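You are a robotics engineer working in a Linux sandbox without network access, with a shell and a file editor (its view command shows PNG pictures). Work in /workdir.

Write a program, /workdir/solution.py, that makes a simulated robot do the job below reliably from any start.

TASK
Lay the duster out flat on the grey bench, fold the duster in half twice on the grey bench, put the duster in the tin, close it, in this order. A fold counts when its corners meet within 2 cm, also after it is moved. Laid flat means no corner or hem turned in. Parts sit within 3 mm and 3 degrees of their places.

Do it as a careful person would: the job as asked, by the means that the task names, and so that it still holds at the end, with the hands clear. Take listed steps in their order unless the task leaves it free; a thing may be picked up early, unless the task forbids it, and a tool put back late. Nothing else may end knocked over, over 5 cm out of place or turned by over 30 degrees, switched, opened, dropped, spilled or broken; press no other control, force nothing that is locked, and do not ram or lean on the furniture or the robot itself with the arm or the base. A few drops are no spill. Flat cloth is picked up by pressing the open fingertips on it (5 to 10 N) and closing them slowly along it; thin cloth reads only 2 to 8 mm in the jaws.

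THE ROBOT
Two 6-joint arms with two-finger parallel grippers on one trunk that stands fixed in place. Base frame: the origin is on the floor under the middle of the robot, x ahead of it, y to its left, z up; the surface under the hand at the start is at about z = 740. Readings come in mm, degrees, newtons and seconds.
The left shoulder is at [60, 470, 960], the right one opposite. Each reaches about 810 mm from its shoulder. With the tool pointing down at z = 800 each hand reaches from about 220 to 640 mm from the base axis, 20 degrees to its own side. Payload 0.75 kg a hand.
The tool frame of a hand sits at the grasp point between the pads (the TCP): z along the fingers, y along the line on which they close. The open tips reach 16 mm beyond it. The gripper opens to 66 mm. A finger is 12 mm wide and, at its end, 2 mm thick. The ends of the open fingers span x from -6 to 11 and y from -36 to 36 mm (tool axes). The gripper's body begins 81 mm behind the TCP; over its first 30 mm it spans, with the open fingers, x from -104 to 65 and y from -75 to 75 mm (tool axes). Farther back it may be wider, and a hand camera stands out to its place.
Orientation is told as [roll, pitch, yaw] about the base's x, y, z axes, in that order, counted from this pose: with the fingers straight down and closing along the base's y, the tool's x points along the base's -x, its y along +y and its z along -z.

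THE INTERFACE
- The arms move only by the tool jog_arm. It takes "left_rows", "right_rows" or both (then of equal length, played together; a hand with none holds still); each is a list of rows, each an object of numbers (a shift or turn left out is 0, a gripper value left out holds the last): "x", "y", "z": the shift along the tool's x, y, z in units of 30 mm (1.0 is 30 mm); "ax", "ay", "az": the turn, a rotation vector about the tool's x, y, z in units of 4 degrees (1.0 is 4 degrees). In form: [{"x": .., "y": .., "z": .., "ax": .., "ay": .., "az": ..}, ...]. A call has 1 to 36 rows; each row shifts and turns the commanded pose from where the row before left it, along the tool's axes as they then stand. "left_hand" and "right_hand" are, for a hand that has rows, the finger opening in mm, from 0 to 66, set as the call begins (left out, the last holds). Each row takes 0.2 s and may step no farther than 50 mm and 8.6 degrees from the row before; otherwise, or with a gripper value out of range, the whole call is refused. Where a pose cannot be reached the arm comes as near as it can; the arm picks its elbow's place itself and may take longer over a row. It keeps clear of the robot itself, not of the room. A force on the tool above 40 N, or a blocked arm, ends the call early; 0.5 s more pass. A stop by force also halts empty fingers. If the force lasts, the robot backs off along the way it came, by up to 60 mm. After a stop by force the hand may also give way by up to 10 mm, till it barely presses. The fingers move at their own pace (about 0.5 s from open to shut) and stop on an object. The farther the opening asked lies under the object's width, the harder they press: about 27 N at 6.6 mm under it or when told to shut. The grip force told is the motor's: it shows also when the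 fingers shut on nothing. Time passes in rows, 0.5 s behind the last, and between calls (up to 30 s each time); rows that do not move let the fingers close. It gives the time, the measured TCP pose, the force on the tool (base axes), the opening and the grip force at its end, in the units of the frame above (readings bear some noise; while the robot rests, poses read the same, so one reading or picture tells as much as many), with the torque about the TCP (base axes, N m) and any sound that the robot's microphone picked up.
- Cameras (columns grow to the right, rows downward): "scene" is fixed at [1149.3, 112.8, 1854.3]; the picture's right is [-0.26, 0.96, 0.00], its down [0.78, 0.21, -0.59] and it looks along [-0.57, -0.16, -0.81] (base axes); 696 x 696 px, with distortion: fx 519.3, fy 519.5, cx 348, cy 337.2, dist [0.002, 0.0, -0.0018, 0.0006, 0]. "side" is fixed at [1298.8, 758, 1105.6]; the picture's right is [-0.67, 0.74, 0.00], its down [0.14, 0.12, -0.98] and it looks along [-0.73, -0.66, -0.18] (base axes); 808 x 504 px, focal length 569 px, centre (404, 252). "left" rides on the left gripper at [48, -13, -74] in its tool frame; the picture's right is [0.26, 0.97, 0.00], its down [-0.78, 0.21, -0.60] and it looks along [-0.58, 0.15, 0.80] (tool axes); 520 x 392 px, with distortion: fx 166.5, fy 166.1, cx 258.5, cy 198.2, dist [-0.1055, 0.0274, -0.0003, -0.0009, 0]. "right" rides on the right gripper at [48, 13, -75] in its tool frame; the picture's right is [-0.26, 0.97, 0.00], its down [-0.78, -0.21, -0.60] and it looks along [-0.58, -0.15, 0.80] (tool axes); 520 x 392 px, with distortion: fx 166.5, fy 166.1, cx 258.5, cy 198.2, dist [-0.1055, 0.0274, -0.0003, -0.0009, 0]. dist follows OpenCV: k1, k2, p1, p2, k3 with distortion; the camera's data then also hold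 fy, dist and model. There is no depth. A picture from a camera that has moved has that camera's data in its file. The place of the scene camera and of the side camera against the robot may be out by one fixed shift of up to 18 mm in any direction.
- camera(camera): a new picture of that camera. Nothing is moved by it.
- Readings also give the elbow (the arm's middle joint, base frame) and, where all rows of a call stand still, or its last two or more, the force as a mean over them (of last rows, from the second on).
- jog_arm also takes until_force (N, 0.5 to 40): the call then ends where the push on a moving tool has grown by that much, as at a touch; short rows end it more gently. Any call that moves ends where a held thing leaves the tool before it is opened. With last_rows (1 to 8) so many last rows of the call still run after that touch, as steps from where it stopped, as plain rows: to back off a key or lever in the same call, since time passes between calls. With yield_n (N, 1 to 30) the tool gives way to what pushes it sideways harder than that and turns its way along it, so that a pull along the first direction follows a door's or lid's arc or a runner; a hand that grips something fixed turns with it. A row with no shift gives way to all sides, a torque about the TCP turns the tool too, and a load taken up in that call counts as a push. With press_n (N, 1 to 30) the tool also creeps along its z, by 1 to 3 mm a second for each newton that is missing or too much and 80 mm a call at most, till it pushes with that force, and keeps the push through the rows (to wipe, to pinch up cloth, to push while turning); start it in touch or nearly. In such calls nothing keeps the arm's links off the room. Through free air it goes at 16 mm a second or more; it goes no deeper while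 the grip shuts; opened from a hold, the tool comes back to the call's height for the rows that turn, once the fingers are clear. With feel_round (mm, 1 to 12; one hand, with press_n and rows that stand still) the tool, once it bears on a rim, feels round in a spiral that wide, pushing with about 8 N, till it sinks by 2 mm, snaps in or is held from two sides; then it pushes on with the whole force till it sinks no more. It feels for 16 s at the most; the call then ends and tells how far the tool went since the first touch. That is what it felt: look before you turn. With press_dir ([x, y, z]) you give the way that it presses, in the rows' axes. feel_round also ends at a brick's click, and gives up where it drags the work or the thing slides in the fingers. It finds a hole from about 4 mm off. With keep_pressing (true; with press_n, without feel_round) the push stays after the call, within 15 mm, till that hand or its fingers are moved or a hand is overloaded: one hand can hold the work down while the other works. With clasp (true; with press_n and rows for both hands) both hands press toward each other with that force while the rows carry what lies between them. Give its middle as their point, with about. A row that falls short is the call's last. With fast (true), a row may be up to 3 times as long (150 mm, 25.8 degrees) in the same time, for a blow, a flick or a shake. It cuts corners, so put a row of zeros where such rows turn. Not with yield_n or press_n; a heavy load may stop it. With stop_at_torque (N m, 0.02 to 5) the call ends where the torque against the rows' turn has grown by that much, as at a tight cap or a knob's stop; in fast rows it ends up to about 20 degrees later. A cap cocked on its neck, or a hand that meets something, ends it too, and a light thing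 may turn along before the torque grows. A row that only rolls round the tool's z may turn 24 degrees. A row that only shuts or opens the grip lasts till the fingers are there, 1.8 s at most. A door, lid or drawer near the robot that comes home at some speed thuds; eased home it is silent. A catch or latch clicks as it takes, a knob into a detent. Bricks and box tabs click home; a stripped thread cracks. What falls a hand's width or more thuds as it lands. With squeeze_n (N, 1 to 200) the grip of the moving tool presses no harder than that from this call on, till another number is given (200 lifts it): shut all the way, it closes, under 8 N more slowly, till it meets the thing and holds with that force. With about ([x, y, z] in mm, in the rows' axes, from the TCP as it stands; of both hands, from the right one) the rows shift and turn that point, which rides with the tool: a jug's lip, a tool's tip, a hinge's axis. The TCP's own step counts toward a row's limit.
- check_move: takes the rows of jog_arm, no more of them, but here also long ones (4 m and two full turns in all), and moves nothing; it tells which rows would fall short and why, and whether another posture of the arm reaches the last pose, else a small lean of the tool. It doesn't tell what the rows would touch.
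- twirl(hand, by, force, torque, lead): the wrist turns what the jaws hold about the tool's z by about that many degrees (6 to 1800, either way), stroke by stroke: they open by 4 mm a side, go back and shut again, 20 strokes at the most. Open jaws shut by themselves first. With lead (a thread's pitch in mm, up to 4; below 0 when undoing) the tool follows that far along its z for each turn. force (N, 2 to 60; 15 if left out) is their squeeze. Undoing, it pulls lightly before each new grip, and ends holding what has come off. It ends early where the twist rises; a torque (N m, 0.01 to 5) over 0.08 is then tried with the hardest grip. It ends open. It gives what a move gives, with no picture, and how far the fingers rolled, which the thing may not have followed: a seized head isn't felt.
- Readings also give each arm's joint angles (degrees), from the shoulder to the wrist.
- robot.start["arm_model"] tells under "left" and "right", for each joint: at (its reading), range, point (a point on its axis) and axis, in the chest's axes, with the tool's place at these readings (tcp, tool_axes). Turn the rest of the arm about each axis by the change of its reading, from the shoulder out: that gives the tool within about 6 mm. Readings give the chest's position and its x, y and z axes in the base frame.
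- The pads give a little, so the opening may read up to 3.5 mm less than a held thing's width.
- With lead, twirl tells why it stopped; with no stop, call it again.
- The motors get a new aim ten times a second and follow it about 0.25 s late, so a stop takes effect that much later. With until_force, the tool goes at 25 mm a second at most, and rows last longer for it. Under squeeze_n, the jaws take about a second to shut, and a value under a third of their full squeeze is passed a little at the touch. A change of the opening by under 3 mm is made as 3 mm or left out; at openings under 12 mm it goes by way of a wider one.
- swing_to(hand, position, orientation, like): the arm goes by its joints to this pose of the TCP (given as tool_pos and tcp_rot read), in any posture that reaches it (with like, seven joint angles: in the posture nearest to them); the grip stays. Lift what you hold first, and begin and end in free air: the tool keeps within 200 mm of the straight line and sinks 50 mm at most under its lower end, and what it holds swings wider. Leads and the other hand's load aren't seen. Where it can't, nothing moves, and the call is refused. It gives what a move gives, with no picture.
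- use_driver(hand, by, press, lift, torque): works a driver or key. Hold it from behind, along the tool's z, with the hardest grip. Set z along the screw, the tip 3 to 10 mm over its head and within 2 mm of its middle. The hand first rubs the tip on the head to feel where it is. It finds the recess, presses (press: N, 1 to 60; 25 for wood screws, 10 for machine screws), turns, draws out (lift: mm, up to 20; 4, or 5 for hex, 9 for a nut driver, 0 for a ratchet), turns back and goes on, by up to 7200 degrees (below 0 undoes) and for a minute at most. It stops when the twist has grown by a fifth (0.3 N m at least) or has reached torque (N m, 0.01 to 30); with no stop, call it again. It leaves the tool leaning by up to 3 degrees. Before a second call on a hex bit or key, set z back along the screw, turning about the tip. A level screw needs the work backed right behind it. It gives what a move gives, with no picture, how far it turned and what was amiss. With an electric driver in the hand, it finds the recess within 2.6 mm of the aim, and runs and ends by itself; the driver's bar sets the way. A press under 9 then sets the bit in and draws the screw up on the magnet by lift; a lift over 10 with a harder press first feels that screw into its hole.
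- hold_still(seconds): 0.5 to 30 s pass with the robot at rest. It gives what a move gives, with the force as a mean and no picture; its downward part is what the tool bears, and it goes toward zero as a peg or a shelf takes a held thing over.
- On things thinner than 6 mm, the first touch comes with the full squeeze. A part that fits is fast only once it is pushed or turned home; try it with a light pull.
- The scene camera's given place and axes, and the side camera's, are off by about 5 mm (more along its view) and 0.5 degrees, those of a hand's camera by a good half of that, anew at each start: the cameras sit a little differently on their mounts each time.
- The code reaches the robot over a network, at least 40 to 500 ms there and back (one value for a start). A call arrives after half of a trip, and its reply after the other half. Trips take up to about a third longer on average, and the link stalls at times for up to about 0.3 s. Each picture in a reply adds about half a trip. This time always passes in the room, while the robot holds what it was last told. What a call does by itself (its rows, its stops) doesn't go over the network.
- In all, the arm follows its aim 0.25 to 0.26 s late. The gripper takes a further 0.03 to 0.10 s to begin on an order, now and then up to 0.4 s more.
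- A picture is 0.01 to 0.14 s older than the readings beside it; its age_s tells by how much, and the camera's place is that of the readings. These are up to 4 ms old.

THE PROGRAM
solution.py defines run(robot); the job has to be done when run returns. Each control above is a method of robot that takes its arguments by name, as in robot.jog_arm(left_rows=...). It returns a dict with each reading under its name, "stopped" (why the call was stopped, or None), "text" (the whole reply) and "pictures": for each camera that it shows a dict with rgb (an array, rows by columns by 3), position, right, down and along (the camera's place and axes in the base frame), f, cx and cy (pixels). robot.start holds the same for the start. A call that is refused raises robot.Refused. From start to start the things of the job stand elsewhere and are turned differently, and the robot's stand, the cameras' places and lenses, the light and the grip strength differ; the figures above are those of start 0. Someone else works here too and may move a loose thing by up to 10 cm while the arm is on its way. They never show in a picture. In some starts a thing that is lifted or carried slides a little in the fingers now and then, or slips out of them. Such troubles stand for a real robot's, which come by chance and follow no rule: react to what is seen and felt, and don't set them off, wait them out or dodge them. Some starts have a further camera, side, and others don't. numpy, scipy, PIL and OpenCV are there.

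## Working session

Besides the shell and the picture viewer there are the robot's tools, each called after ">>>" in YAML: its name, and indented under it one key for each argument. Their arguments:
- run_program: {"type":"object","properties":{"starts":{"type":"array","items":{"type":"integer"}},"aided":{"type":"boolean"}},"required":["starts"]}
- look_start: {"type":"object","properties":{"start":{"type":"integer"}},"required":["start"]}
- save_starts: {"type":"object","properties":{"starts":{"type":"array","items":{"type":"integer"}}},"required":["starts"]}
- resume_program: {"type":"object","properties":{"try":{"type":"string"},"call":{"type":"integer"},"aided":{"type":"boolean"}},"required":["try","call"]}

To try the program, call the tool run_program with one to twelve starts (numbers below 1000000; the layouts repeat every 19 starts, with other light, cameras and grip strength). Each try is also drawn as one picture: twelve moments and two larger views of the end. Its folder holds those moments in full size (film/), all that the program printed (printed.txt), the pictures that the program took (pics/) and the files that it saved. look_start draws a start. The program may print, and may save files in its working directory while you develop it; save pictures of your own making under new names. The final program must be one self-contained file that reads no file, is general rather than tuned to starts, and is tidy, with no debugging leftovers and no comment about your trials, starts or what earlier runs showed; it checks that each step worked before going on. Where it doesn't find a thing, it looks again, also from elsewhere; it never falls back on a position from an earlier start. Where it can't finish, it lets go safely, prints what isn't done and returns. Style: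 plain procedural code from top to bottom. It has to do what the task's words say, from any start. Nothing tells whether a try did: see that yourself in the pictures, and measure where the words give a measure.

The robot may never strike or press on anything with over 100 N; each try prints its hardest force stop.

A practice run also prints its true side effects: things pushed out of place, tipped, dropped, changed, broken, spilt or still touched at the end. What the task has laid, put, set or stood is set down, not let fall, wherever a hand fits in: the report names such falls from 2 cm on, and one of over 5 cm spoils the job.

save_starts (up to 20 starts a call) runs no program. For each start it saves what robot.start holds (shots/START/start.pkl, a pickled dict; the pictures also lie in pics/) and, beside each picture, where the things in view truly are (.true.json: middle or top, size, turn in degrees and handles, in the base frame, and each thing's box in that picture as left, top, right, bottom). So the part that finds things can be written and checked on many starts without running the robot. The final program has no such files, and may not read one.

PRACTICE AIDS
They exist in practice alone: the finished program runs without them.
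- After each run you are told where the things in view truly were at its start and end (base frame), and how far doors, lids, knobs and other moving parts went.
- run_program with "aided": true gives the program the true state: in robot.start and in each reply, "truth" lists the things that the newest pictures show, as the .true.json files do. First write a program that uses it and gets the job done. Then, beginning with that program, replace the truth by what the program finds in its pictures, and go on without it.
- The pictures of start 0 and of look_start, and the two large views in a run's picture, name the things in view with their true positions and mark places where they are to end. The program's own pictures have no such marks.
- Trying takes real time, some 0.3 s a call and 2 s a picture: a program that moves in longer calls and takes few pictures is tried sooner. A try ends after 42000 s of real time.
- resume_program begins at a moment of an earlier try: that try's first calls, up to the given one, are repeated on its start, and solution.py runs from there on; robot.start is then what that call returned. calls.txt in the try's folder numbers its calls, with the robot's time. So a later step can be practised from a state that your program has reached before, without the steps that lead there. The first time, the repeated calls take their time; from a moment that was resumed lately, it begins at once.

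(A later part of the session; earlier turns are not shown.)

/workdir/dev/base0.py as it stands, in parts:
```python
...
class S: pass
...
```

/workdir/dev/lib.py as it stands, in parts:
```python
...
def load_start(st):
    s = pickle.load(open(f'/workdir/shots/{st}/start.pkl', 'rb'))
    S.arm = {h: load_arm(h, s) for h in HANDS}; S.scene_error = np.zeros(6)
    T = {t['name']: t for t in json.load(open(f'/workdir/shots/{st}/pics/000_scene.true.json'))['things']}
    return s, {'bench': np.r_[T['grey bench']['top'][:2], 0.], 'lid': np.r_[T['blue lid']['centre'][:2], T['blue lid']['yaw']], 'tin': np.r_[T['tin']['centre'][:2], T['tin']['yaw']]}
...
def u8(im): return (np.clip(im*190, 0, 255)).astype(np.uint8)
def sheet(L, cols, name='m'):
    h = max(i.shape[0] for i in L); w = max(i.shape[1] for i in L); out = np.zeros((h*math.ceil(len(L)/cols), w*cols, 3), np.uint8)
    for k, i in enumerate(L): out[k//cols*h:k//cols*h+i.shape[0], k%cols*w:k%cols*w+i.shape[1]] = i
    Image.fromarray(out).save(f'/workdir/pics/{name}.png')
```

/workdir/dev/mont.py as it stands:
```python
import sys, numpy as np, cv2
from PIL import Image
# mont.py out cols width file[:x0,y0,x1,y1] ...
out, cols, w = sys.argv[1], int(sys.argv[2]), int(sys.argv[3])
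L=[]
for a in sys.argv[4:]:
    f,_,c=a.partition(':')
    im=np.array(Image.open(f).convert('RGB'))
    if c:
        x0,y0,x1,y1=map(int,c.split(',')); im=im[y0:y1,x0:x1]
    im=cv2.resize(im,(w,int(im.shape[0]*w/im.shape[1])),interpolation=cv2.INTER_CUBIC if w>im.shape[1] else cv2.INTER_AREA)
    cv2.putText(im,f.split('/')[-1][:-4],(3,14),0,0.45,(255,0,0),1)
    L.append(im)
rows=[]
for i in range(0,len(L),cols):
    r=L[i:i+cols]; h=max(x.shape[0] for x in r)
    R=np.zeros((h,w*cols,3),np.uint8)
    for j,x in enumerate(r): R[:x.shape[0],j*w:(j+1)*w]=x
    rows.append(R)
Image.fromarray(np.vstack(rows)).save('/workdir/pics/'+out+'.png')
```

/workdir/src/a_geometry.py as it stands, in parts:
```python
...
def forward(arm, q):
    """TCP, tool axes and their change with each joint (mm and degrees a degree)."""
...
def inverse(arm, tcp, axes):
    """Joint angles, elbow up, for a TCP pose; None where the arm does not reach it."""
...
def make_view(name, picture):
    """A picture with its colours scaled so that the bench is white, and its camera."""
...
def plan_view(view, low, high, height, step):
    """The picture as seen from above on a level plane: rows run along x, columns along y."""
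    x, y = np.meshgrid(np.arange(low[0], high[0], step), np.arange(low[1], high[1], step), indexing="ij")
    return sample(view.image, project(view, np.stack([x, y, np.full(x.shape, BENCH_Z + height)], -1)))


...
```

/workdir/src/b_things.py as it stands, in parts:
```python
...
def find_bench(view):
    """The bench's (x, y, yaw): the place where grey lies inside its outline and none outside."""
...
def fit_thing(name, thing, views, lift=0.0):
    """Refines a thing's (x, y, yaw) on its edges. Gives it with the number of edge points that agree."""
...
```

```bash
cd /workdir; cat src/b_things.py; cat dev/lib.py; cat dev/t5.py
```

```text
# ---------------------------------------------------------------- finding the bench, the lid and the tin

def square_corners(thing, half):
    a, b = half * toward(thing[2]), half * toward(thing[2] + 90)
    return thing[:2] + np.array([a + b, b - a, -a - b, a - b])


def bench_limits(margin=0.0):
    reach = np.array(BENCH_HALF) - margin
    return S.things["bench"][:2] - reach, S.things["bench"][:2] + reach


def find_bench(view):
    """The bench's (x, y, yaw): the place where grey lies inside its outline and none outside."""
    step, low = 4.0, np.array([0.0, -900.0])
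    plan = plan_view(view, low, (1100.0, 900.0), 0.0, step)
    other = is_blue(plan) | (is_dark(plan) & (plan.max(-1) > 0))
    evidence = is_grey(plan, 0.7).astype(np.float32) - other
    inside = np.full([int(2 * half / step) - 10 for half in BENCH_HALF], 0.03, np.float32)
    shape = np.pad(np.pad(inside, 5, constant_values=1), 5, constant_values=-1)
    match = cv2.matchTemplate(evidence.astype(np.float32), shape, cv2.TM_CCORR)
    best = np.array(np.unravel_index(match.argmax(), match.shape))
    return np.r_[low + step * (best + (np.array(shape.shape) - 1) / 2), 0.0]


def match_polygons(evidence, polygons, step):
    """For each place, the mean evidence inside the polygons (mm round it) less that in a band round them."""
    radius = int(190 / step)
    mask = np.zeros((2 * radius + 1,) * 2, np.uint8)
    for polygon in polygons:
        cv2.fillPoly(mask, [np.round((polygon[:, ::-1] / step + radius) * 16).astype(np.int32)], 1, shift=4)
    band = cv2.dilate(mask, np.ones((7, 7), np.uint8)) - mask
    shape = (mask / mask.sum() - band / band.sum()).astype(np.float32)
    return cv2.matchTemplate(np.pad(evidence.astype(np.float32), radius), shape, cv2.TM_CCORR)


def best_square(match_at, low, step):
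    """Score and (x, y, yaw) of the best match over all turns of a square."""
    best = -np.inf, None
    for yaw in np.arange(-45.0, 45.0, 3.0):
        match = match_at(yaw)
        if match.max() > best[0]:
            best = match.max(), np.r_[low + step * np.array(np.unravel_index(match.argmax(), match.shape)), yaw]
    return best


def find_lid(view, height=LID_TOP):
    low, high = bench_limits(5.0)
    blue = is_blue(plan_view(view, low, high, height, 3.0))
    score, lid = best_square(
        lambda yaw: match_polygons(blue, [square_corners(np.array([0, 0, yaw]), LID_HALF)], 3.0), low, 3.0)
    return lid if score > 0.5 else None


def find_tin(view):
    """Looks for the tin's sharp rim and its four walls, which are darker than the bench."""
    low, high = bench_limits(5.0)
    plan = plan_view(view, low, high, TIN_HEIGHT, 3.0)
    light = plan.mean(-1)
    other = cv2.dilate((is_blue(plan) | is_purple(plan) | (plan.max(-1) < 0.27)).astype(np.uint8), np.ones((3, 3)))
    shade = np.clip(1 - light / cv2.dilate(cv2.blur(light, (3, 3)), np.ones((25, 25))).clip(0.5), 0, 0.5)
    sharp = np.clip(cv2.morphologyEx(light, cv2.MORPH_GRADIENT, np.ones((3, 3))), 0, 0.25)
    shade, sharp = np.where(other, 0.05, shade), np.where(other, 0.03, sharp)
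    score, tin = 0.0, (low + high) / 2
    for _ in range(2):
        lean = (view.place[:2] - tin[:2]) * TIN_HEIGHT / (view.place[2] - BENCH_Z)

        def match_at(yaw):
            rim = square_corners(np.array([0, 0, yaw]), TIN_INSIDE + 2)
            edges = [rim[[i - 1, i]] for i in range(4)]
            walls = [np.vstack([edge, edge[::-1] + lean]) for edge in edges]
            return match_polygons(shade, walls, 3.0) + 2 * match_polygons(sharp, edges, 3.0)

        score, tin = best_square(match_at, low, 3.0)
    S.dbg = score
    return tin if score > 0.15 else None


def outline_points(name, thing, view, lift=0.0):
    """Points on the thing's straight edges as the view sees them, and their outward directions."""
    halves = {"bench": BENCH_HALF, "lid": (LID_HALF,) * 2, "tin": (TIN_INSIDE,) * 2}[name]
    points, normals = [], []
    for k in range(4):
        out, length = toward(thing[2] + 90 * k), halves[(k + 1) % 2] - 13
        middle = thing[:2] + halves[k % 2] * out
        facing = (view.place[:2] - middle) @ out / (view.place[2] - BENCH_Z - lift)
        if facing > {"bench": np.inf, "lid": FL, "tin": FT}[name]:
            continue
        height = {"bench": 0.0, "lid": LID_TOP - LID_PLATE * (facing > 0), "tin": TIN_HEIGHT}[name] + lift
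        for along in np.linspace(-length, length, 40 if name == "bench" else 20):
            points.append(above(middle + along * across(out), height))
            normals.append(np.r_[out, 0.0])
    points, normals = np.reshape(points, (-1, 3)), np.reshape(normals, (-1, 3))
    return points, np.cross(UP, normals), normals


def finger_points(view):
    """Points on the outline of the open fingertips, with the edges' and the outward directions."""
    points, tangents, normals = [], [], []
    for side in (1.0, -1.0):
        for start, end, out in FINGER_EDGES:
            start, end, out = (np.array(v) * [1, side, 1] for v in (start, end, out))
            for share in np.linspace(0, 1, 6):
                points.append(start + share * (end - start))
                tangents.append(unit(end - start))
                normals.append(out)
    return view.tcp + np.array(points) @ view.tool.T, np.array(tangents) @ view.tool.T, np.array(normals) @ view.tool.T


def edge_misses(view, name, points, tangents, normals, reach):
    """Seeks each edge point within reach pixels. Gives the points found, by how many pixels
    the model lies outside them, and how that changes as a point moves."""
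    if not len(points):
        return points, np.zeros(0), points
    at = project(view, points)
    along = unit(project(view, points + tangents) - at)
    out = along[:, ::-1] * [1, -1]
    out *= np.sign(((project(view, points + normals) - at) * out).sum(1))[:, None]
    gap = 5 if view.name == "scene" or name == "finger" else 7
    steps = np.arange(-2 * reach - gap, 2 * reach + gap + 1) / 2
    line = at[:, None] + steps[None, :, None] * out[:, None]
    profile = sum(sample(view.image, line + side * along[:, None]) for side in (-1.0, 0.0, 1.0)) / 3
    slope = 2 * gaussian_filter1d(profile[..., 0], 1.5, axis=1, order=1)[:, gap:-gap]
    inner, outer = profile[:, :-2 * gap], profile[:, 2 * gap:]
    if name == "bench":
        slope, fits = -slope, is_grey(inner) & is_blue(outer)
        if view.name == "scene":
            fits |= is_grey(inner) & (outer.min(-1) < 0.45) & (normals[:, :1] > -0.5)
    elif name == "lid":
        fits = is_blue(inner) & is_grey(outer, 0.45)
    elif name == "tin":
        fits = is_grey(outer) & (inner.min(-1) > 0.24) & (inner.max(-1) < 1.35 * inner.min(-1))
    else:
        fits = is_dark(inner) & (outer.min(-1) > 0.55)
    rows = np.arange(len(points))
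    best = np.clip((slope * fits).argmax(1), 1, slope.shape[1] - 2)
    before, peak, after = slope[rows, best - 1], slope[rows, best], slope[rows, best + 1]
    found = fits[rows, best] & (peak > 0.03) & (peak >= before) & (peak >= after)
    found &= unit(points - view.place) @ view.axes[:, 2] > 0.45
    misses = -(steps[gap:-gap][best] + 0.25 * (before - after) / np.minimum(before - 2 * peak + after, -1e-6))
    rates = np.stack([((project(view, points + 0.1 * e) - at) * out).sum(1) * 10 for e in np.eye(3)], 1)
    return points[found], misses[found], rates[found]


def thing_rates(thing, points, rates):
    """How edge misses change with the thing's x, y and yaw."""
    return np.c_[rates[:, :2], np.radians(np.cross(points - above(thing, 0), rates)[:, 2])]


def fit_thing(name, thing, views, lift=0.0):
    """Refines a thing's (x, y, yaw) on its edges. Gives it with the number of edge points that agree."""
    thing = np.array(thing, float)
    for reach in (12, 8, 5, 3, 2):
        normal, pull, agree = np.diag([0.01, 0.01, 0.05]), np.zeros(3), 0
        for view in views:
            points, misses, rates = edge_misses(view, name, *outline_points(name, thing, view, lift), reach)
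            rows, weights = thing_rates(thing, points, rates), 1 / (1 + (misses / max(0.6, reach / 3)) ** 2)
            normal += rows.T @ (rows * weights[:, None])
            pull -= rows.T @ (weights * misses)
            agree += int((abs(misses) < 1.2).sum())
        thing += np.linalg.solve(normal, pull)
    return thing, agree


def adjust(views):
    """Fits the arms' joint offsets, all cameras' places and the three things to the edges in the views.
    Gives for each camera the share of its edge points that agree."""
    spreads = {"scene": [14, 14, 14, 0.5, 0.5, 0.5]}
    spreads.update({(view.name, name): [BL] for view in views for name in list(S.things) + ["finger"]})
    spreads.update({name: [60, 60, 10] for name in S.things})
    spreads.update({hand: [0.7, 0.8, 1.0, 2.5, 2.5, 3, 2.5, 2.5, 3, 0.3, 0.3, 0.3] for hand in HANDS})
    spreads.update({i: [0.07, 0.1, 0.1, 0.25, 0.2, 0.15] for i in range(len(views))})
    ends = np.cumsum([len(s) for s in spreads.values()])
    part = {key: slice(end - len(spreads[key]), end) for key, end in zip(spreads, ends)}
    firmness = 1 / np.concatenate(list(spreads.values())) ** 2
    first, x = {name: thing.copy() for name, thing in S.things.items()}, np.zeros(ends[-1])
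    for reach in (30, 30, 24, 18, 12, 8, 6, 4, 3, 3, 2, 2, 0):
        S.scene_error = x[part["scene"]].copy()
        for hand in HANDS:
            S.arm[hand].offset, S.arm[hand].mount_error = np.split(x[part[hand]].copy(), 2)
        S.things = {name: first[name] + x[part[name]] for name in first}
        normal, pull, agree = np.diag(firmness), -firmness * x, {}
        for i, view in enumerate(views):
            place_camera(view, x[part[i]])
            on_hand = view.name in HANDS
            for name in list(S.things) + ["finger"] * on_hand:
                model = finger_points(view) if name == "finger" else outline_points(name, S.things[name], view)
                span = max(3, reach if on_hand else reach // 4)
                points, misses, rates = edge_misses(view, name, *model, min(span, 10) if name == "finger" else span)
                if len(points) < 5:
                    continue
                rows = np.zeros((len(points), len(x)))
                camera = -np.c_[rates, np.radians(np.cross(points - view.place, rates))]
                blur = part[view.name, name].start
                rows[:, blur], misses = 1.0, misses + x[blur]
                if on_hand:
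                    rows[:, part[view.name]][:, 6:] = np.c_[camera[:, :3] @ view.tool, camera[:, 3:] @ view.tool]
                else:
                    rows[:, part["scene"]] = camera
                if name != "finger":
                    rows[:, part[name]] = thing_rates(S.things[name], points, rates)
                    agree.setdefault(view.name, []).extend(abs(misses) < 1.0)
                    if on_hand:
                        rows[:, part[view.name]][:, :6] = rows[:, part[i]] = camera @ view.rates
                weights = 1 / (1 + (misses / max(0.5, span / 3)) ** 2)
                normal += rows.T @ (rows * weights[:, None])
                pull -= rows.T @ (weights * misses)
        x += np.linalg.solve(normal, pull)
    S.blur={k[0][0]+k[1][0]:x[p][0] for k,p in part.items() if isinstance(k,tuple)}
    return {name: (float(np.mean(good)), len(good)) for name, good in agree.items()}

FL,FT,BL=0.3,-0.2,0.2
import glob, pickle, json, sys, time
from PIL import Image
for f in sorted(glob.glob('/workdir/src/*.py')): exec(compile(open(f).read(), f, 'exec'))
np.set_printoptions(precision=1, suppress=True, linewidth=200)
def load_start(st):
    s = pickle.load(open(f'/workdir/shots/{st}/start.pkl', 'rb'))
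    S.arm = {h: load_arm(h, s) for h in HANDS}; S.scene_error = np.zeros(6)
    T = {t['name']: t for t in json.load(open(f'/workdir/shots/{st}/pics/000_scene.true.json'))['things']}
    return s, {'bench': np.r_[T['grey bench']['top'][:2], 0.], 'lid': np.r_[T['blue lid']['centre'][:2], T['blue lid']['yaw']], 'tin': np.r_[T['tin']['centre'][:2], T['tin']['yaw']]}
def diff(a, b): return None if a is None else np.r_[a[:2]-b[:2], wrap(a[2]-b[2], 90)]
def u8(im): return (np.clip(im*190, 0, 255)).astype(np.uint8)
def sheet(L, cols, name='m'):
    h = max(i.shape[0] for i in L); w = max(i.shape[1] for i in L); out = np.zeros((h*math.ceil(len(L)/cols), w*cols, 3), np.uint8)
    for k, i in enumerate(L): out[k//cols*h:k//cols*h+i.shape[0], k%cols*w:k%cols*w+i.shape[1]] = i
    Image.fromarray(out).save(f'/workdir/pics/{name}.png')
exec(open('dev/lib.py').read())
D={}
for st in (0,3,8,14):
    s,T=load_start(st)
    log=pickle.load(open(f'runs/004_start{st}/log.pkl','rb'))
    v=make_view('scene',s['pictures']['scene']); S.things={'bench':find_bench(v)}; S.things.update(lid=find_lid(v),tin=find_tin(v))
    V=[v]
    for h in HANDS:
        P=[r['pictures'][h] for t,r in log if h in r.get('pictures',{})]
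        V+=[make_view(h,p) for p in [s['pictures'][h]]+[P[k] for k in (0,2,3,5,7,9)]]
    D[st]=(V,S.arm,dict(S.things),T)
for cfg in sys.argv[1:]:
    exec(cfg); E=[];O=[];A=[];tc=[];BB=[]
    for st,(V,S.arm,th,T) in D.items():
        S.things=dict(th); ag=adjust(V); BB.append(list(S.blur.values())); E.append(np.concatenate([diff(S.things[k],T[k]) for k in T])); O.append(np.r_[S.arm['left'].offset[:3],S.arm['right'].offset[:3]]); A.append([a for a,n in ag.values()])
        for h,p,r,w in {0:[('left',[598.2,376.0,756.5],[-0.8,-0.2,0.3],66)],3:[('left',[372.0,134.4,757.3],[0.6,-0.7,-98.0],0),('right',[492.0,15.2,763.6],[0.3,-27.3,40.0],0)]}.get(st,[]):
            q=inverse(S.arm[h],np.array(p),Rotation.from_euler('xyz',r,degrees=True).as_matrix()@DOWN_POSE); P,B=pose_at(h,q); tc.append(P[2]-740-w/2*abs(B[2,1])-4.5*abs(B[2,0]))
    print(cfg,'mean',np.mean(E,0),'sd',np.std(E,0),'off',np.mean(O,0),(100*np.mean(A,0)),'touch',np.array(tc),'blur',np.mean(BB,0))
```

```bash
cd /workdir; cat dev/base0.py dev/geo0.py dev/base1.py; tail -40 solution.py; ls runs/003_start3 runs/003_start3/pics | head -60
```

```text
import math, pickle, time
import numpy as np, cv2
from scipy.spatial.transform import Rotation as Rot
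np.set_printoptions(precision=1, suppress=True, linewidth=200)
DOWN = np.diag([-1.0, 1.0, -1.0])
LOG = []
class S: pass
def rot_of(rpy): return Rot.from_euler('xyz', rpy, degrees=True).as_matrix() @ DOWN
def rpy_of(R): return Rot.from_matrix(R @ DOWN).as_euler('xyz', degrees=True)
def pose(h): return np.array(S.r[h+'_tool_pos'], float), rot_of(S.r[h+'_tcp_rot'])
def init(robot):
    S.robot = robot; S.r = robot.start
    S.cmd = {h: pose(h) for h in ('left', 'right')}
def keep(tag, r):
    if 'left_tool_pos' in r: S.r = r
    LOG.append((tag, {k: v for k, v in r.items()}))
    return r
def show(tag, h):
    r = S.r
    print(tag, h, 't', r['time'], 'pos', r[h+'_tool_pos'], 'rot', r[h+'_tcp_rot'], 'cmd', S.cmd[h][0], rpy_of(S.cmd[h][1]), 'F', r[h+'_wrist_force'], 'gap', r[h+'_finger_gap'], r[h+'_grip_force'], 'stop', r['stopped'], list(r.get('pictures', {})))
def rows_to(start, poses):
    p, R = start; rows = []
    for q, Q in poses:
        d = R.T @ (q - p) / 30; a = Rot.from_matrix(R.T @ Q).as_rotvec(degrees=True) / 4
        rows.append(dict(x=d[0], y=d[1], z=d[2], ax=a[0], ay=a[1], az=a[2])); p, R = q, Q
    return [{k: float(v) for k, v in r.items()} for r in rows]
def line(a, b, n):
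    v = Rot.from_matrix(a[1].T @ b[1]).as_rotvec()
    return [(a[0] + (b[0]-a[0])*t, a[1] @ Rot.from_rotvec(v*t).as_matrix()) for t in np.arange(1, n+1)/n]
def steps(a, b, step=30, turn=7):
    return max(1, math.ceil(np.linalg.norm(b[0]-a[0])/step), math.ceil(Rot.from_matrix(a[1].T @ b[1]).magnitude()*57.3/turn))
def move(goals, step=30, rest=0, tag='', **kw):
    goals = {h: (np.array(g[0], float), g[1]) for h, g in goals.items()}
    n = max(steps(S.cmd[h], g, step) for h, g in goals.items())
    args = {h+'_rows': rows_to(S.cmd[h], line(S.cmd[h], g, n) + [g]*rest) for h, g in goals.items()}
    keep(tag, S.robot.jog_arm(**args, **kw))
    for h, g in goals.items():
        S.cmd[h] = g; show(tag, h)
    return S.r
def snap(cam, tag=''):
    r = S.robot.camera(camera=cam); keep(tag, r); return r['pictures'][cam]
def dump(): pickle.dump(LOG, open('log.pkl', 'wb'))
BENCH = 740.0
def cam_axes(pic): return np.array([pic['right'], pic['down'], pic['along']], float)
def project(pic, pts):
    c = (np.asarray(pts, float) - pic['position']) @ cam_axes(pic).T
    z = np.maximum(c[..., 2], 1e-3)
    x, y = c[..., 0]/z, c[..., 1]/z
    k1, k2, p1, p2, k3 = pic.get('dist', np.zeros(5))
    r2 = np.minimum(x*x + y*y, 20); g = 1 + k1*r2 + k2*r2*r2 + k3*r2**3
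    u = x*g + 2*p1*x*y + p2*(r2 + 2*x*x); v = y*g + p1*(r2 + 2*y*y) + 2*p2*x*y
    return np.stack([pic['cx'] + pic['f']*u, pic['cy'] + pic.get('fy', pic['f'])*v], -1)
def rays(pic, px):
    K = np.array([[pic['f'], 0, pic['cx']], [0, pic.get('fy', pic['f']), pic['cy']], [0, 0, 1]], float)
    n = cv2.undistortPointsIter(np.asarray(px, float).reshape(-1, 1, 2), K, np.array(pic.get('dist', np.zeros(5)), float), None, None, (3, 40, 1e-6)).reshape(-1, 2)
    return np.c_[n, np.ones(len(n))] @ cam_axes(pic)
def on_plane(pic, px, z):
    d = rays(pic, px); p = np.asarray(pic['position'], float)
    return p + d * ((z - p[2]) / d[:, 2])[:, None]
def top_view(pic, c, half, z=BENCH+1, mm=1.0, img=None):
    g = np.arange(-half, half, mm) + mm/2
    X, Y = np.meshgrid(c[0] + g, c[1] + g, indexing='ij')
    uv = project(pic, np.stack([X, Y, np.full_like(X, z)], -1)).astype(np.float32)
    return cv2.remap(pic['rgb'] if img is None else img, uv[..., 0], uv[..., 1], cv2.INTER_CUBIC)
L, R_ = 'left', 'right'
SH = {'left': np.array([60, 470, 960.]), 'right': np.array([60, -470, 960.])}
def unit(v): v=np.asarray(v,float); return v/np.linalg.norm(v)
def ori(yaw, tilt=0): return rot_of([0, -tilt, yaw])
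def tip_pose(p, Rm): return (np.array(p, float) - 16*Rm[:, 2], Rm)
def goto(goals, tol=1.5, tries=3, tag='', **kw):
    move({h: (g[0] + S.off.get(h, 0), g[1]) for h, g in goals.items()}, tag=tag, **kw)
    for i in range(tries):
        err = {h: g[0] - pose(h)[0] for h, g in goals.items()}
        if max(np.linalg.norm(e) for e in err.values()) < tol: break
        move({h: (S.cmd[h][0] + e, S.cmd[h][1]) for h, e in err.items()}, tag=tag+'+')
S.off = {}
def shift(hs, d, tag='', **kw):
    return move({h: (S.cmd[h][0] + np.array(d, float), S.cmd[h][1]) for h in hs}, tag=tag, **kw)
def grip(h, w, tag='grip', rest=1, **kw):
    return move({h: S.cmd[h]}, rest=rest, tag=tag, **{h+'_hand': w}, **kw)
def truth(name='duster'):
    for tag, r in LOG[::-1] + [('s', S.robot.start)]:
        for t in r.get('truth') or []:
            if t['name'] == name: return t
def look(*cams, tag=''):
    for c in cams: snap(c, tag)
    t = truth()
    if t: print('   TRUTH', tag, t['own_corners'], t['top_z'], t['lies_open'], {k: v for k, v in t.items() if k not in ('name','centre','corners','own_corners','top_z','lies_open')})
def show(tag, h):
    r = S.r
    print(f"{tag:8s}{h[0]} t{r['time']:.1f} p{r[h+'_tool_pos']} r{r[h+'_tcp_rot']} e{np.array(r[h+'_tool_pos'])-S.cmd[h][0]} F{r[h+'_wrist_force']} g{r[h+'_finger_gap']}/{r[h+'_grip_force']} {(r['stopped'] or '')[:60]}".replace(', ', ' '))
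def tip_pose(p, Rm): return (np.array(p, float) - 16*Rm[:, 2], Rm)
def goto(goals, tol=1.5, tries=3, tag='', **kw):
    move({h: (g[0] + S.off.get(h, 0), g[1]) for h, g in goals.items()}, tag=tag, **kw)
    for i in range(tries):
        err = {h: g[0] - pose(h)[0] for h, g in goals.items()}
        if max(np.linalg.norm(e) for e in err.values()) < tol: break
        move({h: (S.cmd[h][0] + e, S.cmd[h][1]) for h, e in err.items()}, tag=tag+'+')
S.off = {}
def shift(hs, d, tag='', **kw):
    return move({h: (S.cmd[h][0] + np.array(d, float), S.cmd[h][1]) for h in hs}, tag=tag, **kw)
def grip(h, w, tag='grip', rest=1, **kw):
    return move({h: S.cmd[h]}, rest=rest, tag=tag, **{h+'_hand': w}, **kw)
def truth(name='duster'):
    for tag, r in LOG[::-1] + [('s', S.robot.start)]:
        for t in r.get('truth') or []:
            if t['name'] == name: return t
def look(*cams, tag=''):
    for c in cams: snap(c, tag)
    t = truth()
    if t: print('   TRUTH', tag, t['own_corners'], t['top_z'], t['lies_open'], {k: v for k, v in t.items() if k not in ('name','centre','corners','own_corners','top_z','lies_open')})
def show(tag, h):
    r = S.r
    print(f"{tag:8s}{h[0]} t{r['time']:.1f} p{r[h+'_tool_pos']} r{r[h+'_tcp_rot']} e{np.array(r[h+'_tool_pos'])-S.cmd[h][0]} F{r[h+'_wrist_force']} g{r[h+'_finger_gap']}/{r[h+'_grip_force']} {(r['stopped'] or '')[:60]}".replace(', ', ' '))
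def show(tag,h): pass
def run(robot):
    init(robot)
    t0=time.time()
    try:
        lid = np.array(truth('blue lid')['centre']); tin = np.array(truth('tin')['centre'])
        plan = [((0,0,950),0,0), ((0,0,880),-40,0), ((0,40,880),-90,0), ((-20,60,900),-130,0), ((-20,-20,900),-60,25), ((20,-40,900),0,25),
                ((0,-60,900),45,0), ((0,-60,900),85,0), ((0,0,870),0,-15), ((-60,-120,900),0,10), ((30,60,1000),-20,10), ((0,0,950),0,0)]
        for d, yaw, tilt in plan:
            a = [min(lid[0],470)+d[0], max(lid[1],260)+d[1], d[2]]
            b = [min(tin[0],470)+d[0], min(tin[1],-260)-d[1], d[2]]
            move({L: (a, ori(yaw, tilt)), R_: (b, ori(-yaw, tilt))}, step=45, rest=1)
            look2 = [snap(L), snap(R_)]
        snap('scene')
        print('wall', t0, time.time()-t0)
    finally:
        dump()
runs/003_start3:
calls.txt
film
film.png
log.pkl
pics
printed.txt
solution.py

runs/003_start3/pics:
000_left.json
000_left.png
000_right.json
000_right.png
000_scene.json
000_scene.png
000_side.json
000_side.png
007_left.json
007_left.png
009_left.json
009_left.png
013_left.json
013_left.png
014_side.json
014_side.png
016_left.json
016_left.png
017_side.json
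017_side.png
024_right.json
024_right.png
026_right.json
026_right.png
031_right.json
031_right.png
032_side.json
032_side.png
034_right.json
034_right.png
035_side.json
035_side.png
038_side.json
038_side.png
039_scene.json
039_scene.png
041_side.json
041_side.png
042_scene.json
042_scene.png
043_left.json
043_left.png
044_right.json
044_right.png
```

View /workdir/start0/pics/000_scene.png

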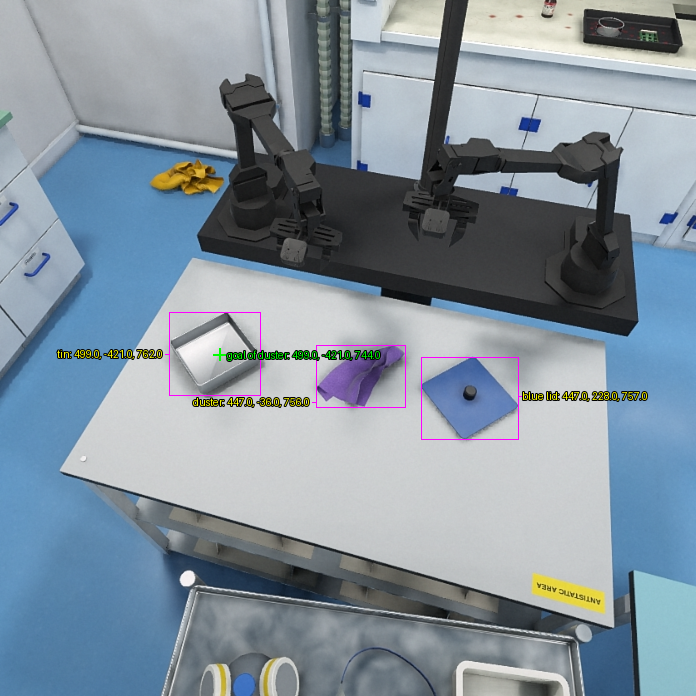

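```bash
cd /workdir; python3 dev/mont.py m 4 400 runs/003_start3/pics/007_left.png runs/003_start3/pics/013_left.png runs/003_start3/pics/026_right.png runs/003_start3/pics/031_right.png runs/003_start3/pics/034_right.png runs/003_start3/pics/035_side.png runs/003_start3/pics/038_side.png runs/003_start3/pics/041_side.png runs/003_start3/pics/042_scene.png runs/003_start3/pics/043_left.png runs/003_start3/pics/044_right.png runs/003_start3/pics/000_scene.png; cat runs/003_start3/printed.txt | cut -c1-260
```

```text
over    l t3.4 p[370.0 130.2 862.0] r[0.4 -0.4 -97.7] e[-0.8 -4.1  6. ] F[0.1 -1.2 2.3] g40.0/0.0 
hover   l t4.6 p[373.0 128.7 786.8] r[0.4 -0.4 -97.8] e[ 2.2 -5.6  5.8] F[-0.5 0.0 0.8] g40.0/0.0 
hover+  l t5.4 p[369.8 133.9 779.8] r[0.3 -0.3 -97.8] e[ 1.1 -6.   4.6] F[-0.2 -1.5 1.6] g40.0/0.1 
hover+  l t6.1 p[369.9 135.4 778.4] r[0.2 -0.2 -97.8] e[ 0.2 -4.9  2. ] F[0.8 -1.9 0.6] g40.0/0.1 
hover+  l t6.9 p[369.3 136.5 777.6] r[0.1 -0.1 -97.9] e[-1.4 -2.7 -1.4] F[0.3 -0.6 -1.1] g40.0/0.1 
   TRUTH hover [[375.0, 162.0, 746.0], [395.0, 51.0, 741.0], [488.0, -77.0, 741.0], [512.0, 35.0, 742.0]] 783.0 0.43 {}
down    l t8.6 p[372.0 134.4 757.5] r[0.7 -0.6 -97.9] e[ 1.3 -4.8 16.5] F[-6.5 5.8 21.4] g40.6/2.7 
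   TRUTH down [[376.0, 162.0, 741.0], [395.0, 51.0, 741.0], [488.0, -77.0, 741.0], [512.0, 35.0, 741.0]] 783.0 0.43 {}
press   l t10.3 p[371.5 134.7 757.7] r[0.6 -0.5 -97.8] e[ 0.8 -4.5 16.7] F[0.4 -1.4 4.0] g40.0/0.0 
shut    l t13.5 p[372.0 134.4 757.3] r[0.6 -0.7 -98.0] e[ 1.3 -4.8 16.3] F[-1.6 0.9 7.6] g0.0/26.0 
   TRUTH shut [[394.0, 157.0, 741.0], [395.0, 51.0, 741.0], [488.0, -77.0, 741.0], [512.0, 35.0, 742.0]] 780.0 0.43 {}
lift    l t15.7 p[366.5 140.8 791.1] r[-1.0 0.7 -98.0] e[-4.2  1.6  0.1] F[-0.3 -0.2 -2.8] g0.0/25.9 
   TRUTH lift [[390.0, 160.0, 741.0], [395.0, 51.0, 741.0], [488.0, -77.0, 741.0], [512.0, 35.0, 742.0]] 780.0 0.43 {}
over    r t18.3 p[479.6 12.9 853.7] r[0.2 -24.2 39.7] e[-4.8 -1.  -0.8] F[-5.1 -6.3 -0.2] g40.0/0.1 
hover   r t19.5 p[483.8 17.1 784.9] r[-0.1 -25.3 40.5] e[-0.6  3.2  5.4] F[0.2 1.2 1.3] g40.0/0.0 
hover+  r t20.3 p[483.9 16.1 780.5] r[0.0 -25.5 40.5] e[-1.1  5.5  6.4] F[1.2 1.8 1.7] g40.0/0.2 
hover+  r t21.1 p[483.3 12.5 774.9] r[-0.1 -25.1 40.3] e[-2.3  4.1  1.8] F[2.2 2.5 0.5] g40.0/0.1 
hover+  r t21.8 p[482.4 10.7 774.0] r[-0.2 -24.5 40.3] e[-4.3  1.  -3.7] F[-3.0 -3.5 -0.2] g40.0/0.0 
   TRUTH hover [[390.0, 160.0, 741.0], [395.0, 51.0, 741.0], [488.0, -77.0, 741.0], [512.0, 35.0, 742.0]] 780.0 0.43 {}
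down    r t23.5 p[489.7 18.8 763.2] r[0.1 -27.1 40.6] e[ 3.   9.1 23.5] F[-5.8 -6.7 15.5] g40.0/0.0 
   TRUTH down [[387.0, 162.0, 741.0], [395.0, 51.0, 741.0], [488.0, -77.0, 741.0], [519.0, 43.0, 742.0]] 780.0 0.46 {}
press   r t25.2 p[489.7 19.1 763.5] r[0.1 -27.4 40.6] e[ 3.   9.4 23.8] F[4.0 5.7 9.3] g40.0/0.0 
shut    r t32.4 p[492.0 15.2 763.6] r[0.3 -27.3 40.0] e[ 5.3  5.5 23.9] F[2.6 3.5 8.9] g2.5/5.8 
   TRUTH shut [[375.0, 165.0, 741.0], [395.0, 51.0, 741.0], [488.0, -77.0, 741.0], [525.0, 20.0, 765.0]] 780.0 0.48 {}
lift    r t34.6 p[482.8 5.4 782.4] r[-0.1 -24.1 39.9] e[-3.9 -4.3 -7.3] F[5.7 6.2 -2.7] g2.2/4.4 
   TRUTH lift [[383.0, 165.0, 741.0], [395.0, 50.0, 741.0], [488.0, -77.0, 741.0], [514.0, 7.0, 785.0]] 785.0 0.47 {}
up      l t37.5 p[397.1 130.0 913.8] r[-1.4 0.4 -119.8] e[-2.9  0.  -2.2] F[-0.1 -1.0 -2.8] g0.0/25.9 
up      r t37.5 p[442.7 -36.4 905.6] r[-1.4 -13.8 0.7] e[-3.2 -6.4 -9.9] F[-0.5 -0.1 -2.7] g2.2/4.8 
   TRUTH up [[490.0, 76.0, 741.0], [395.0, 51.0, 741.0], [488.0, -78.0, 741.0], [477.0, -54.0, 906.0]] 909.0 0.37 {}
up2     l t40.5 p[382.4 126.3 1044.1] r[-1.2 0.1 -134.0] e[ 2.4  1.3 -1.9] F[-0.4 0.2 -2.8] g0.0/26.1 
up2     r t40.5 p[375.9 -64.8 1040.9] r[-1.5 -0.4 -44.4] e[-4.1  0.2 -5.1] F[-0.8 -0.7 -2.8] g2.1/4.4 
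   TRUTH up2 [[389.0, -148.0, 826.0], [377.0, -24.0, 741.0], [377.0, -103.0, 833.0], [397.0, -102.0, 1038.0]] 1044.0 0.22 {}
```

View /workdir/pics/m.png

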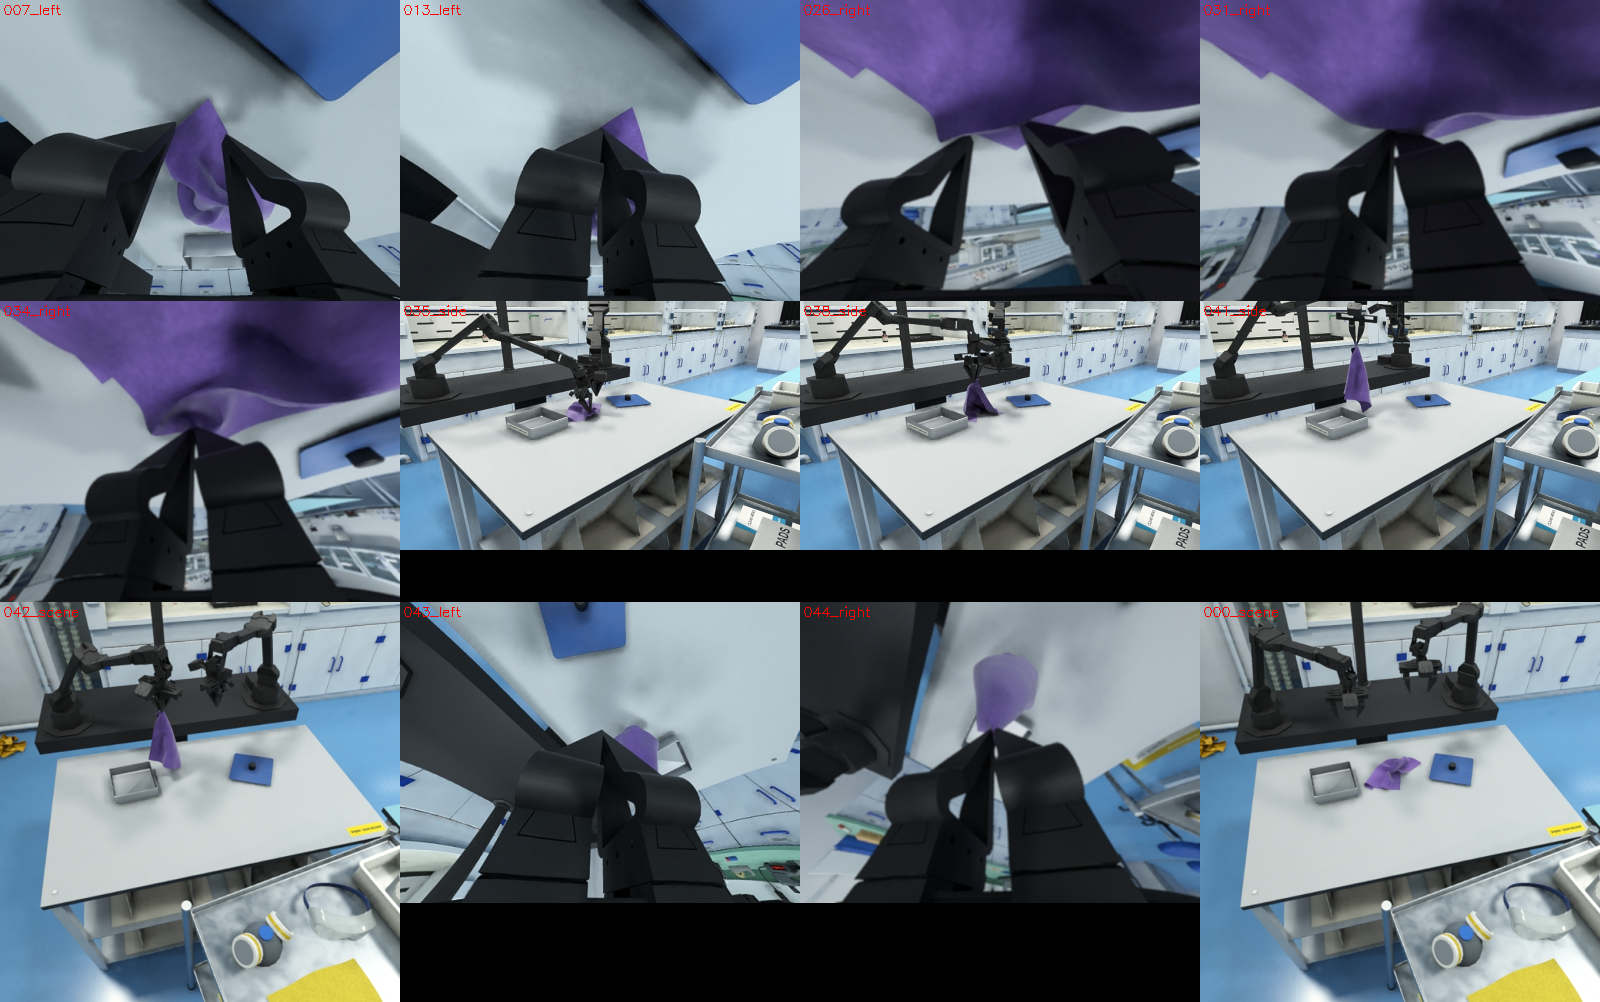

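```bash
cd /workdir; python3 -c "
import pickle
L=pickle.load(open('runs/003_start3/log.pkl','rb'))
for i,(t,r) in enumerate(L):
    if t in('down','press','shut') and 'left_tool_pos' in r: print(i,t,r['text'][:900]); print('---')
print(L[0][1].keys())
" | head -120; cat runs/003_start3/calls.txt | cut -c1-200 | head -50; grep -n "press_n" runs/003_start3/solution.py
```

```text
6 down time: 8.6
left_tool_pos: [372.0, 134.4, 757.5]
left_tcp_rot: [0.7, -0.6, -97.9]
left_wrist_force: [-6.5, 5.8, 21.4]
left_moment: [0.27, 0.59, 0.0]
left_finger_gap: 40.6
left_grip_force: 2.7
left_joint angles: [47.1, 38.2, 0.0, 93.9, -0.1, 46.9, -50.7]
left_elbow: [218.0, 299.9, 1159.0]
right_tool_pos: [334.2, -113.0, 996.8]
right_tcp_rot: [-0.9, 0.8, 0.3]
right_wrist_force: [1.4, 0.8, 1.1]
right_moment: [-0.02, -0.02, -0.05]
right_finger_gap: 66.0
right_grip_force: 0.1
right_joint angles: [52.5, 19.3, 0.0, 75.8, 0.1, 86.0, 52.1]
right_elbow: [155.1, -346.9, 1223.1]
left joints allow a turn about the tool's z of: [120.0, -220.0]
chest position: [-0.3, 0.2, 959.9]
chest axes: [[1.0, 0.0, 0.0003], [0.0, 1.0, 0.0], [-0.0003, 0.0, 1.0]]
---
8 press time: 10.3
left_tool_pos: [371.5, 134.7, 757.7]
left_tcp_rot: [0.6, -0.5, -97.8]
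left_wrist_force: [0.4, -1.4, 4.0]
left_mean force: [-2.12, 0.72, 10.54]
left_moment: [0.0, 0.11, 0.08]
left_finger_gap: 40.0
left_grip_force: 0.0
left_joint angles: [47.1, 38.2, 0.0, 93.9, 0.0, 47.1, -50.8]
left_elbow: [218.0, 299.9, 1159.0]
right_tool_pos: [334.2, -113.1, 996.8]
right_tcp_rot: [-0.9, 0.8, 0.3]
right_wrist_force: [0.7, 1.0, 0.0]
right_mean force: [0.7, 1.56, 0.47]
right_moment: [-0.07, -0.02, 0.02]
right_finger_gap: 66.0
right_grip_force: 0.0
right_joint angles: [52.5, 19.3, 0.0, 75.8, 0.1, 86.0, 52.1]
right_elbow: [155.1, -346.9, 1223.1]
left joints allow a turn about the tool's z of: [120.0, -220.0]
chest position: [-0.1, 0.2, 959.9]
chest axes: [[1.0, 0.0, 0.0001], [0.0, 1.0, 0.0001], [-0.0001, -0.0001, 1.0]]
---
9 shut time: 13.5
left_tool_pos: [372.0, 134.4, 757.3]
left_tcp_rot: [0.6, -0.7, -98.0]
left_wrist_force: [-1.6, 0.9, 7.6]
left_mean force: [-2.71, 1.69, 9.59]
left_moment: [0.07, -0.02, 0.05]
left_finger_gap: 0.0
left_grip_force: 26.0
left_joint angles: [47.1, 38.3, 0.0, 93.9, 0.1, 47.0, -51.0]
left_elbow: [218.0, 299.9, 1159.0]
right_tool_pos: [334.2, -113.2, 996.7]
right_tcp_rot: [-0.9, 0.8, 0.3]
right_wrist_force: [0.2, 1.0, 0.1]
right_mean force: [0.74, 1.15, 0.44]
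right_moment: [-0.04, 0.0, -0.04]
right_finger_gap: 66.0
right_grip_force: 0.1
right_joint angles: [52.4, 19.3, 0.0, 75.9, 0.1, 86.0, 52.1]
right_elbow: [155.1, -346.9, 1223.1]
left joints allow a turn about the tool's z of: [120.0, -220.0]
chest position: [-0.1, 0.2, 959.9]
chest axes: [[1.0, 0.0, 0.0001], [0.0, 1.0, 0.0], [-0.0001, 0.0, 1.0]]
---
21 down time: 23.5
left_tool_pos: [367.8, 140.0, 793.3]
left_tcp_rot: [-0.8, 0.6, -98.0]
left_wrist_force: [0.4, -0.7, -2.2]
left_moment: [-0.03, 0.01, 0.04]
left_finger_gap: 0.0
left_grip_force: 26.0
left_joint angles: [47.0, 33.9, 0.0, 93.6, 0.0, 53.4, -51.1]
left_elbow: [208.0, 310.8, 1176.1]
right_tool_pos: [489.7, 18.8, 763.2]
right_tcp_rot: [0.1, -27.1, 40.6]
right_wrist_force: [-5.8, -6.7, 15.5]
right_moment: [-0.3, 0.06, -0.03]
right_finger_gap: 40.0
right_grip_force: 0.0
right_joint angles: [50.0, 58.8, 0.0, 55.5, -6.7, 39.2, 13.5]
right_elbow: [244.9, -250.1, 1064.2]
right joints allow a turn about the tool's z of: [160.0, -190.0]
chest position: [-0.3, 0.1, 959.9]
chest axes: [[1.0, 0.0, 0.0003], [0.0, 1.0, 0.0001], [-0.0003, -0.0001, 1.0]]
---
23 press time: 25.2
left_tool_pos: [368.1, 139.8, 793.7]
left_tcp_rot: [-0.7, 0.5, -98.0]
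left_wrist_force: [0.1, -0.8, -1.6]
left_mean force: [0.22, -0.74, -2.07]
left_moment: [-0.05, 0.02, 0.02]
left_finger_gap: 0.0
left_grip_force: 26.1
left_joint angles: [47.0, 33.9, 0.0, 93.6, 0.0, 53.4, -51.1]
left_elbow: [207.9, 312.1, 1176.0]
right_tool_pos: [489.7, 19.1, 763.5]
right_tcp_rot: [0.1, -27.4, 40.6]
right_wrist_force: [4.0, 5.7, 9.3]
right_mean force: [1.41, 2.13, 11.02]
right_moment: [-0.18, 0.02, 0.0]
right_finger_gap: 40.0
right_grip_force: 0.0
right_joint angles: [50.0, 58.7, 0.0, 55.8, -6.7, 38.7, 13.5]
right_elbow: [245.0, -250.1, 1065.0]
right joints allow a turn about the tool's z of: [160.0, -190.0]
chest position: [-0.2, 0.2, 959.9]
chest axes: [[1.0, 0.0, 0.0002], [0.0, 1.0, 0.0], [-0.0002, 0.0, 1.0]]
---
24 shut time: 32.4
left_tool_pos: [369.1, 139.2, 794.9]
left_tcp_rot: [-0.5, 0.4, -98.0]
left_wrist_force: [0.8, -0.8, -1.3]
left_mean force: [0.38, -0.86, -1.62]
left_moment: [-0.03, 0.0, 0.02]
left_finger_gap: 0.0
left_grip_force: 26.0
left_joint angles: [46.9, 33.8, 0.0, 93.5, 0.0, 53.4, -51.1]
1 3.4 s jog_arm
2 4.6 s jog_arm
3 5.4 s jog_arm
4 6.1 s jog_arm
5 6.9 s jog_arm
6 7.0 s camera
7 8.6 s jog_arm
8 8.7 s camera
9 10.3 s jog_arm
10 13.5 s jog_arm
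11 13.5 s camera
12 13.7 s camera
13 15.7 s jog_arm
14 15.8 s camera
15 15.9 s camera
16 18.3 s jog_arm
17 19.5 s jog_arm
18 20.3 s jog_arm
19 21.1 s jog_arm
20 21.8 s jog_arm
21 21.9 s camera
22 23.5 s jog_arm
23 23.6 s camera
24 25.2 s jog_arm
25 32.4 s jog_arm
26 32.5 s camera
27 32.6 s camera
28 34.6 s jog_arm
29 34.7 s camera
30 34.8 s camera
31 37.5 s jog_arm
32 37.5 s camera
33 37.7 s camera
34 40.5 s jog_arm
35 40.6 s camera
36 40.7 s camera
37 40.8 s camera
38 40.9 s camera
99:    grip(h, w, press_n=7, rest=4, tag='press')
100:    grip(h, 0, press_n=7, rest=8, squeeze_n=200, tag='shut')
```

```bash
cd /workdir; cat > dev/t7.py <<'E'
exec(open('dev/lib.py').read())
def rot_of(r): return Rotation.from_euler('xyz', r, degrees=True).as_matrix() @ DOWN_POSE
plan = [((0,0,950),0,0), ((0,0,880),-40,0), ((0,40,880),-90,0), ((-20,60,900),-130,0), ((-20,-20,900),-60,25), ((20,-40,900),0,25),
                ((0,-60,900),45,0), ((0,-60,900),85,0), ((0,0,870),0,-15), ((-60,-120,900),0,10), ((30,60,1000),-20,10), ((0,0,950),0,0)]
np.set_printoptions(precision=2)
for st in (0,3,8,14):
    s,T=load_start(st); log=pickle.load(open(f'runs/004_start{st}/log.pkl','rb'))
    R=[r for t,r in log if 'left_tool_pos' in r]
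    for h in HANDS:
        X=[];Y=[];arm=S.arm[h]
        for (d,yaw,tilt),r in zip(plan,R):
            lid,tin=T['lid'],T['tin']
            p=[min(lid[0],470)+d[0], max(lid[1],260)+d[1], d[2]] if h=='left' else [min(tin[0],470)+d[0], min(tin[1],-260)-d[1], d[2]]
            qc=inverse(arm,np.array(p,float),rot_of([0,-tilt,yaw*SIDE[h]])); q=inverse(arm,np.array(r[h+'_tool_pos']),rot_of(r[h+'_tcp_rot']))
            _,_,J=forward(arm,q); J=np.vstack([np.degrees(J[:3])/1000,J[3:]])
            F=r.get(h+'_mean force') or r[h+'_wrist_force']
            X.append(J.T@np.r_[r[h+'_wrist_force'],r[h+'_moment']]); Y.append(q-qc)
        X=np.array(X);Y=np.array(Y); out=[]
        for j in range(6):
            k,b=np.polyfit(X[:,j],Y[:,j],1); out.append((k,b,np.std(Y[:,j]-k*X[:,j]-b),np.std(Y[:,j])))
        o=np.array(out); print(st,h[0],'k',o[:,0],'b',o[:,1],'res',o[:,2],'sd',o[:,3])
E
python3 dev/t7.py
```

```text
0 l k [ 0.48  0.2   0.38  0.72 -0.15  2.72] b [ 0.01  0.17  0.13  0.67 -0.09 -0.37] res [0.19 0.64 0.25 0.22 0.17 0.27] sd [0.25 0.65 0.55 0.24 0.21 0.31]
0 r k [ 0.51  0.11  0.41  0.12 -0.22  4.5 ] b [-0.   -0.08  0.3   0.68 -0.18 -0.36] res [0.19 0.57 0.22 0.22 0.15 0.26] sd [0.29 0.57 0.52 0.22 0.21 0.38]
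3 l k [ 0.84  0.2   0.33  0.53 -0.11  7.92] b [-0.02  0.11  0.2   0.48 -0.11 -0.22] res [0.23 0.57 0.31 0.3  0.23 0.32] sd [0.33 0.58 0.51 0.31 0.25 0.48]
3 r k [ 0.35 -0.12  0.38  1.28 -0.11  4.66] b [ 0.04  0.1   0.17  0.47 -0.1  -0.23] res [0.33 0.53 0.44 0.16 0.25 0.2 ] sd [0.34 0.53 0.62 0.2  0.26 0.33]
8 l k [ 0.31  0.53  0.35 -0.17 -0.09  4.93] b [ 0.15  0.08 -0.03  0.36  0.07 -0.06] res [0.15 0.53 0.29 0.2  0.16 0.34] sd [0.17 0.57 0.48 0.2  0.18 0.4 ]
8 r k [0.1  0.2  0.21 1.49 0.12 5.34] b [-0.02  0.03  0.25  0.56 -0.09 -0.47] res [0.24 0.45 0.27 0.12 0.21 0.18] sd [0.24 0.45 0.37 0.18 0.23 0.31]
14 l k [0.26 0.39 0.28 0.66 0.03 5.53] b [ 0.03  0.1   0.14  0.49  0.02 -0.23] res [0.24 0.55 0.25 0.22 0.19 0.19] sd [0.25 0.58 0.4  0.23 0.19 0.34]
14 r k [ 0.8   0.13  0.36  1.09 -0.2   4.3 ] b [-0.    0.11  0.18  0.64 -0.1  -0.34] res [0.22 0.57 0.25 0.18 0.23 0.24] sd [0.29 0.57 0.49 0.22 0.27 0.34]
```

```bash
cd /workdir; cat > dev/t8.py <<'E'
exec(open('dev/lib.py').read())
L=[]
for st in range(19):
    s,T=load_start(st)
    D={t['name']: t for t in json.load(open(f'shots/{st}/pics/000_scene.true.json'))['things']}['duster']
    v=make_view('scene',s['pictures']['scene']); b=find_bench(v); S.things={'bench':b}; b,_=fit_thing('bench',b,[v]); off=(b-T['bench'])[:2]
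    C=np.array(D['own_corners']); c=C[:,:2].mean(0); lo=c-160
    im=u8(plan_view(v,lo+off,lo+320+off,5,1.0)).copy()
    for k,p in enumerate(C):
        q=(p[:2]-lo)[::-1].astype(int); cv2.circle(im,tuple(map(int,q)),3,(255,0,0),1); cv2.putText(im,f'{k}:{p[2]-740:.0f}',(int(q[0])+4,int(q[1])),0,0.45,(255,255,0),1)
    cv2.putText(im,f'{st} {c.round()}',(3,12),0,0.45,(255,0,0),1); L.append(im)
sheet(L,5)
E
python3 dev/t8.py
```

```text
(no output)
```

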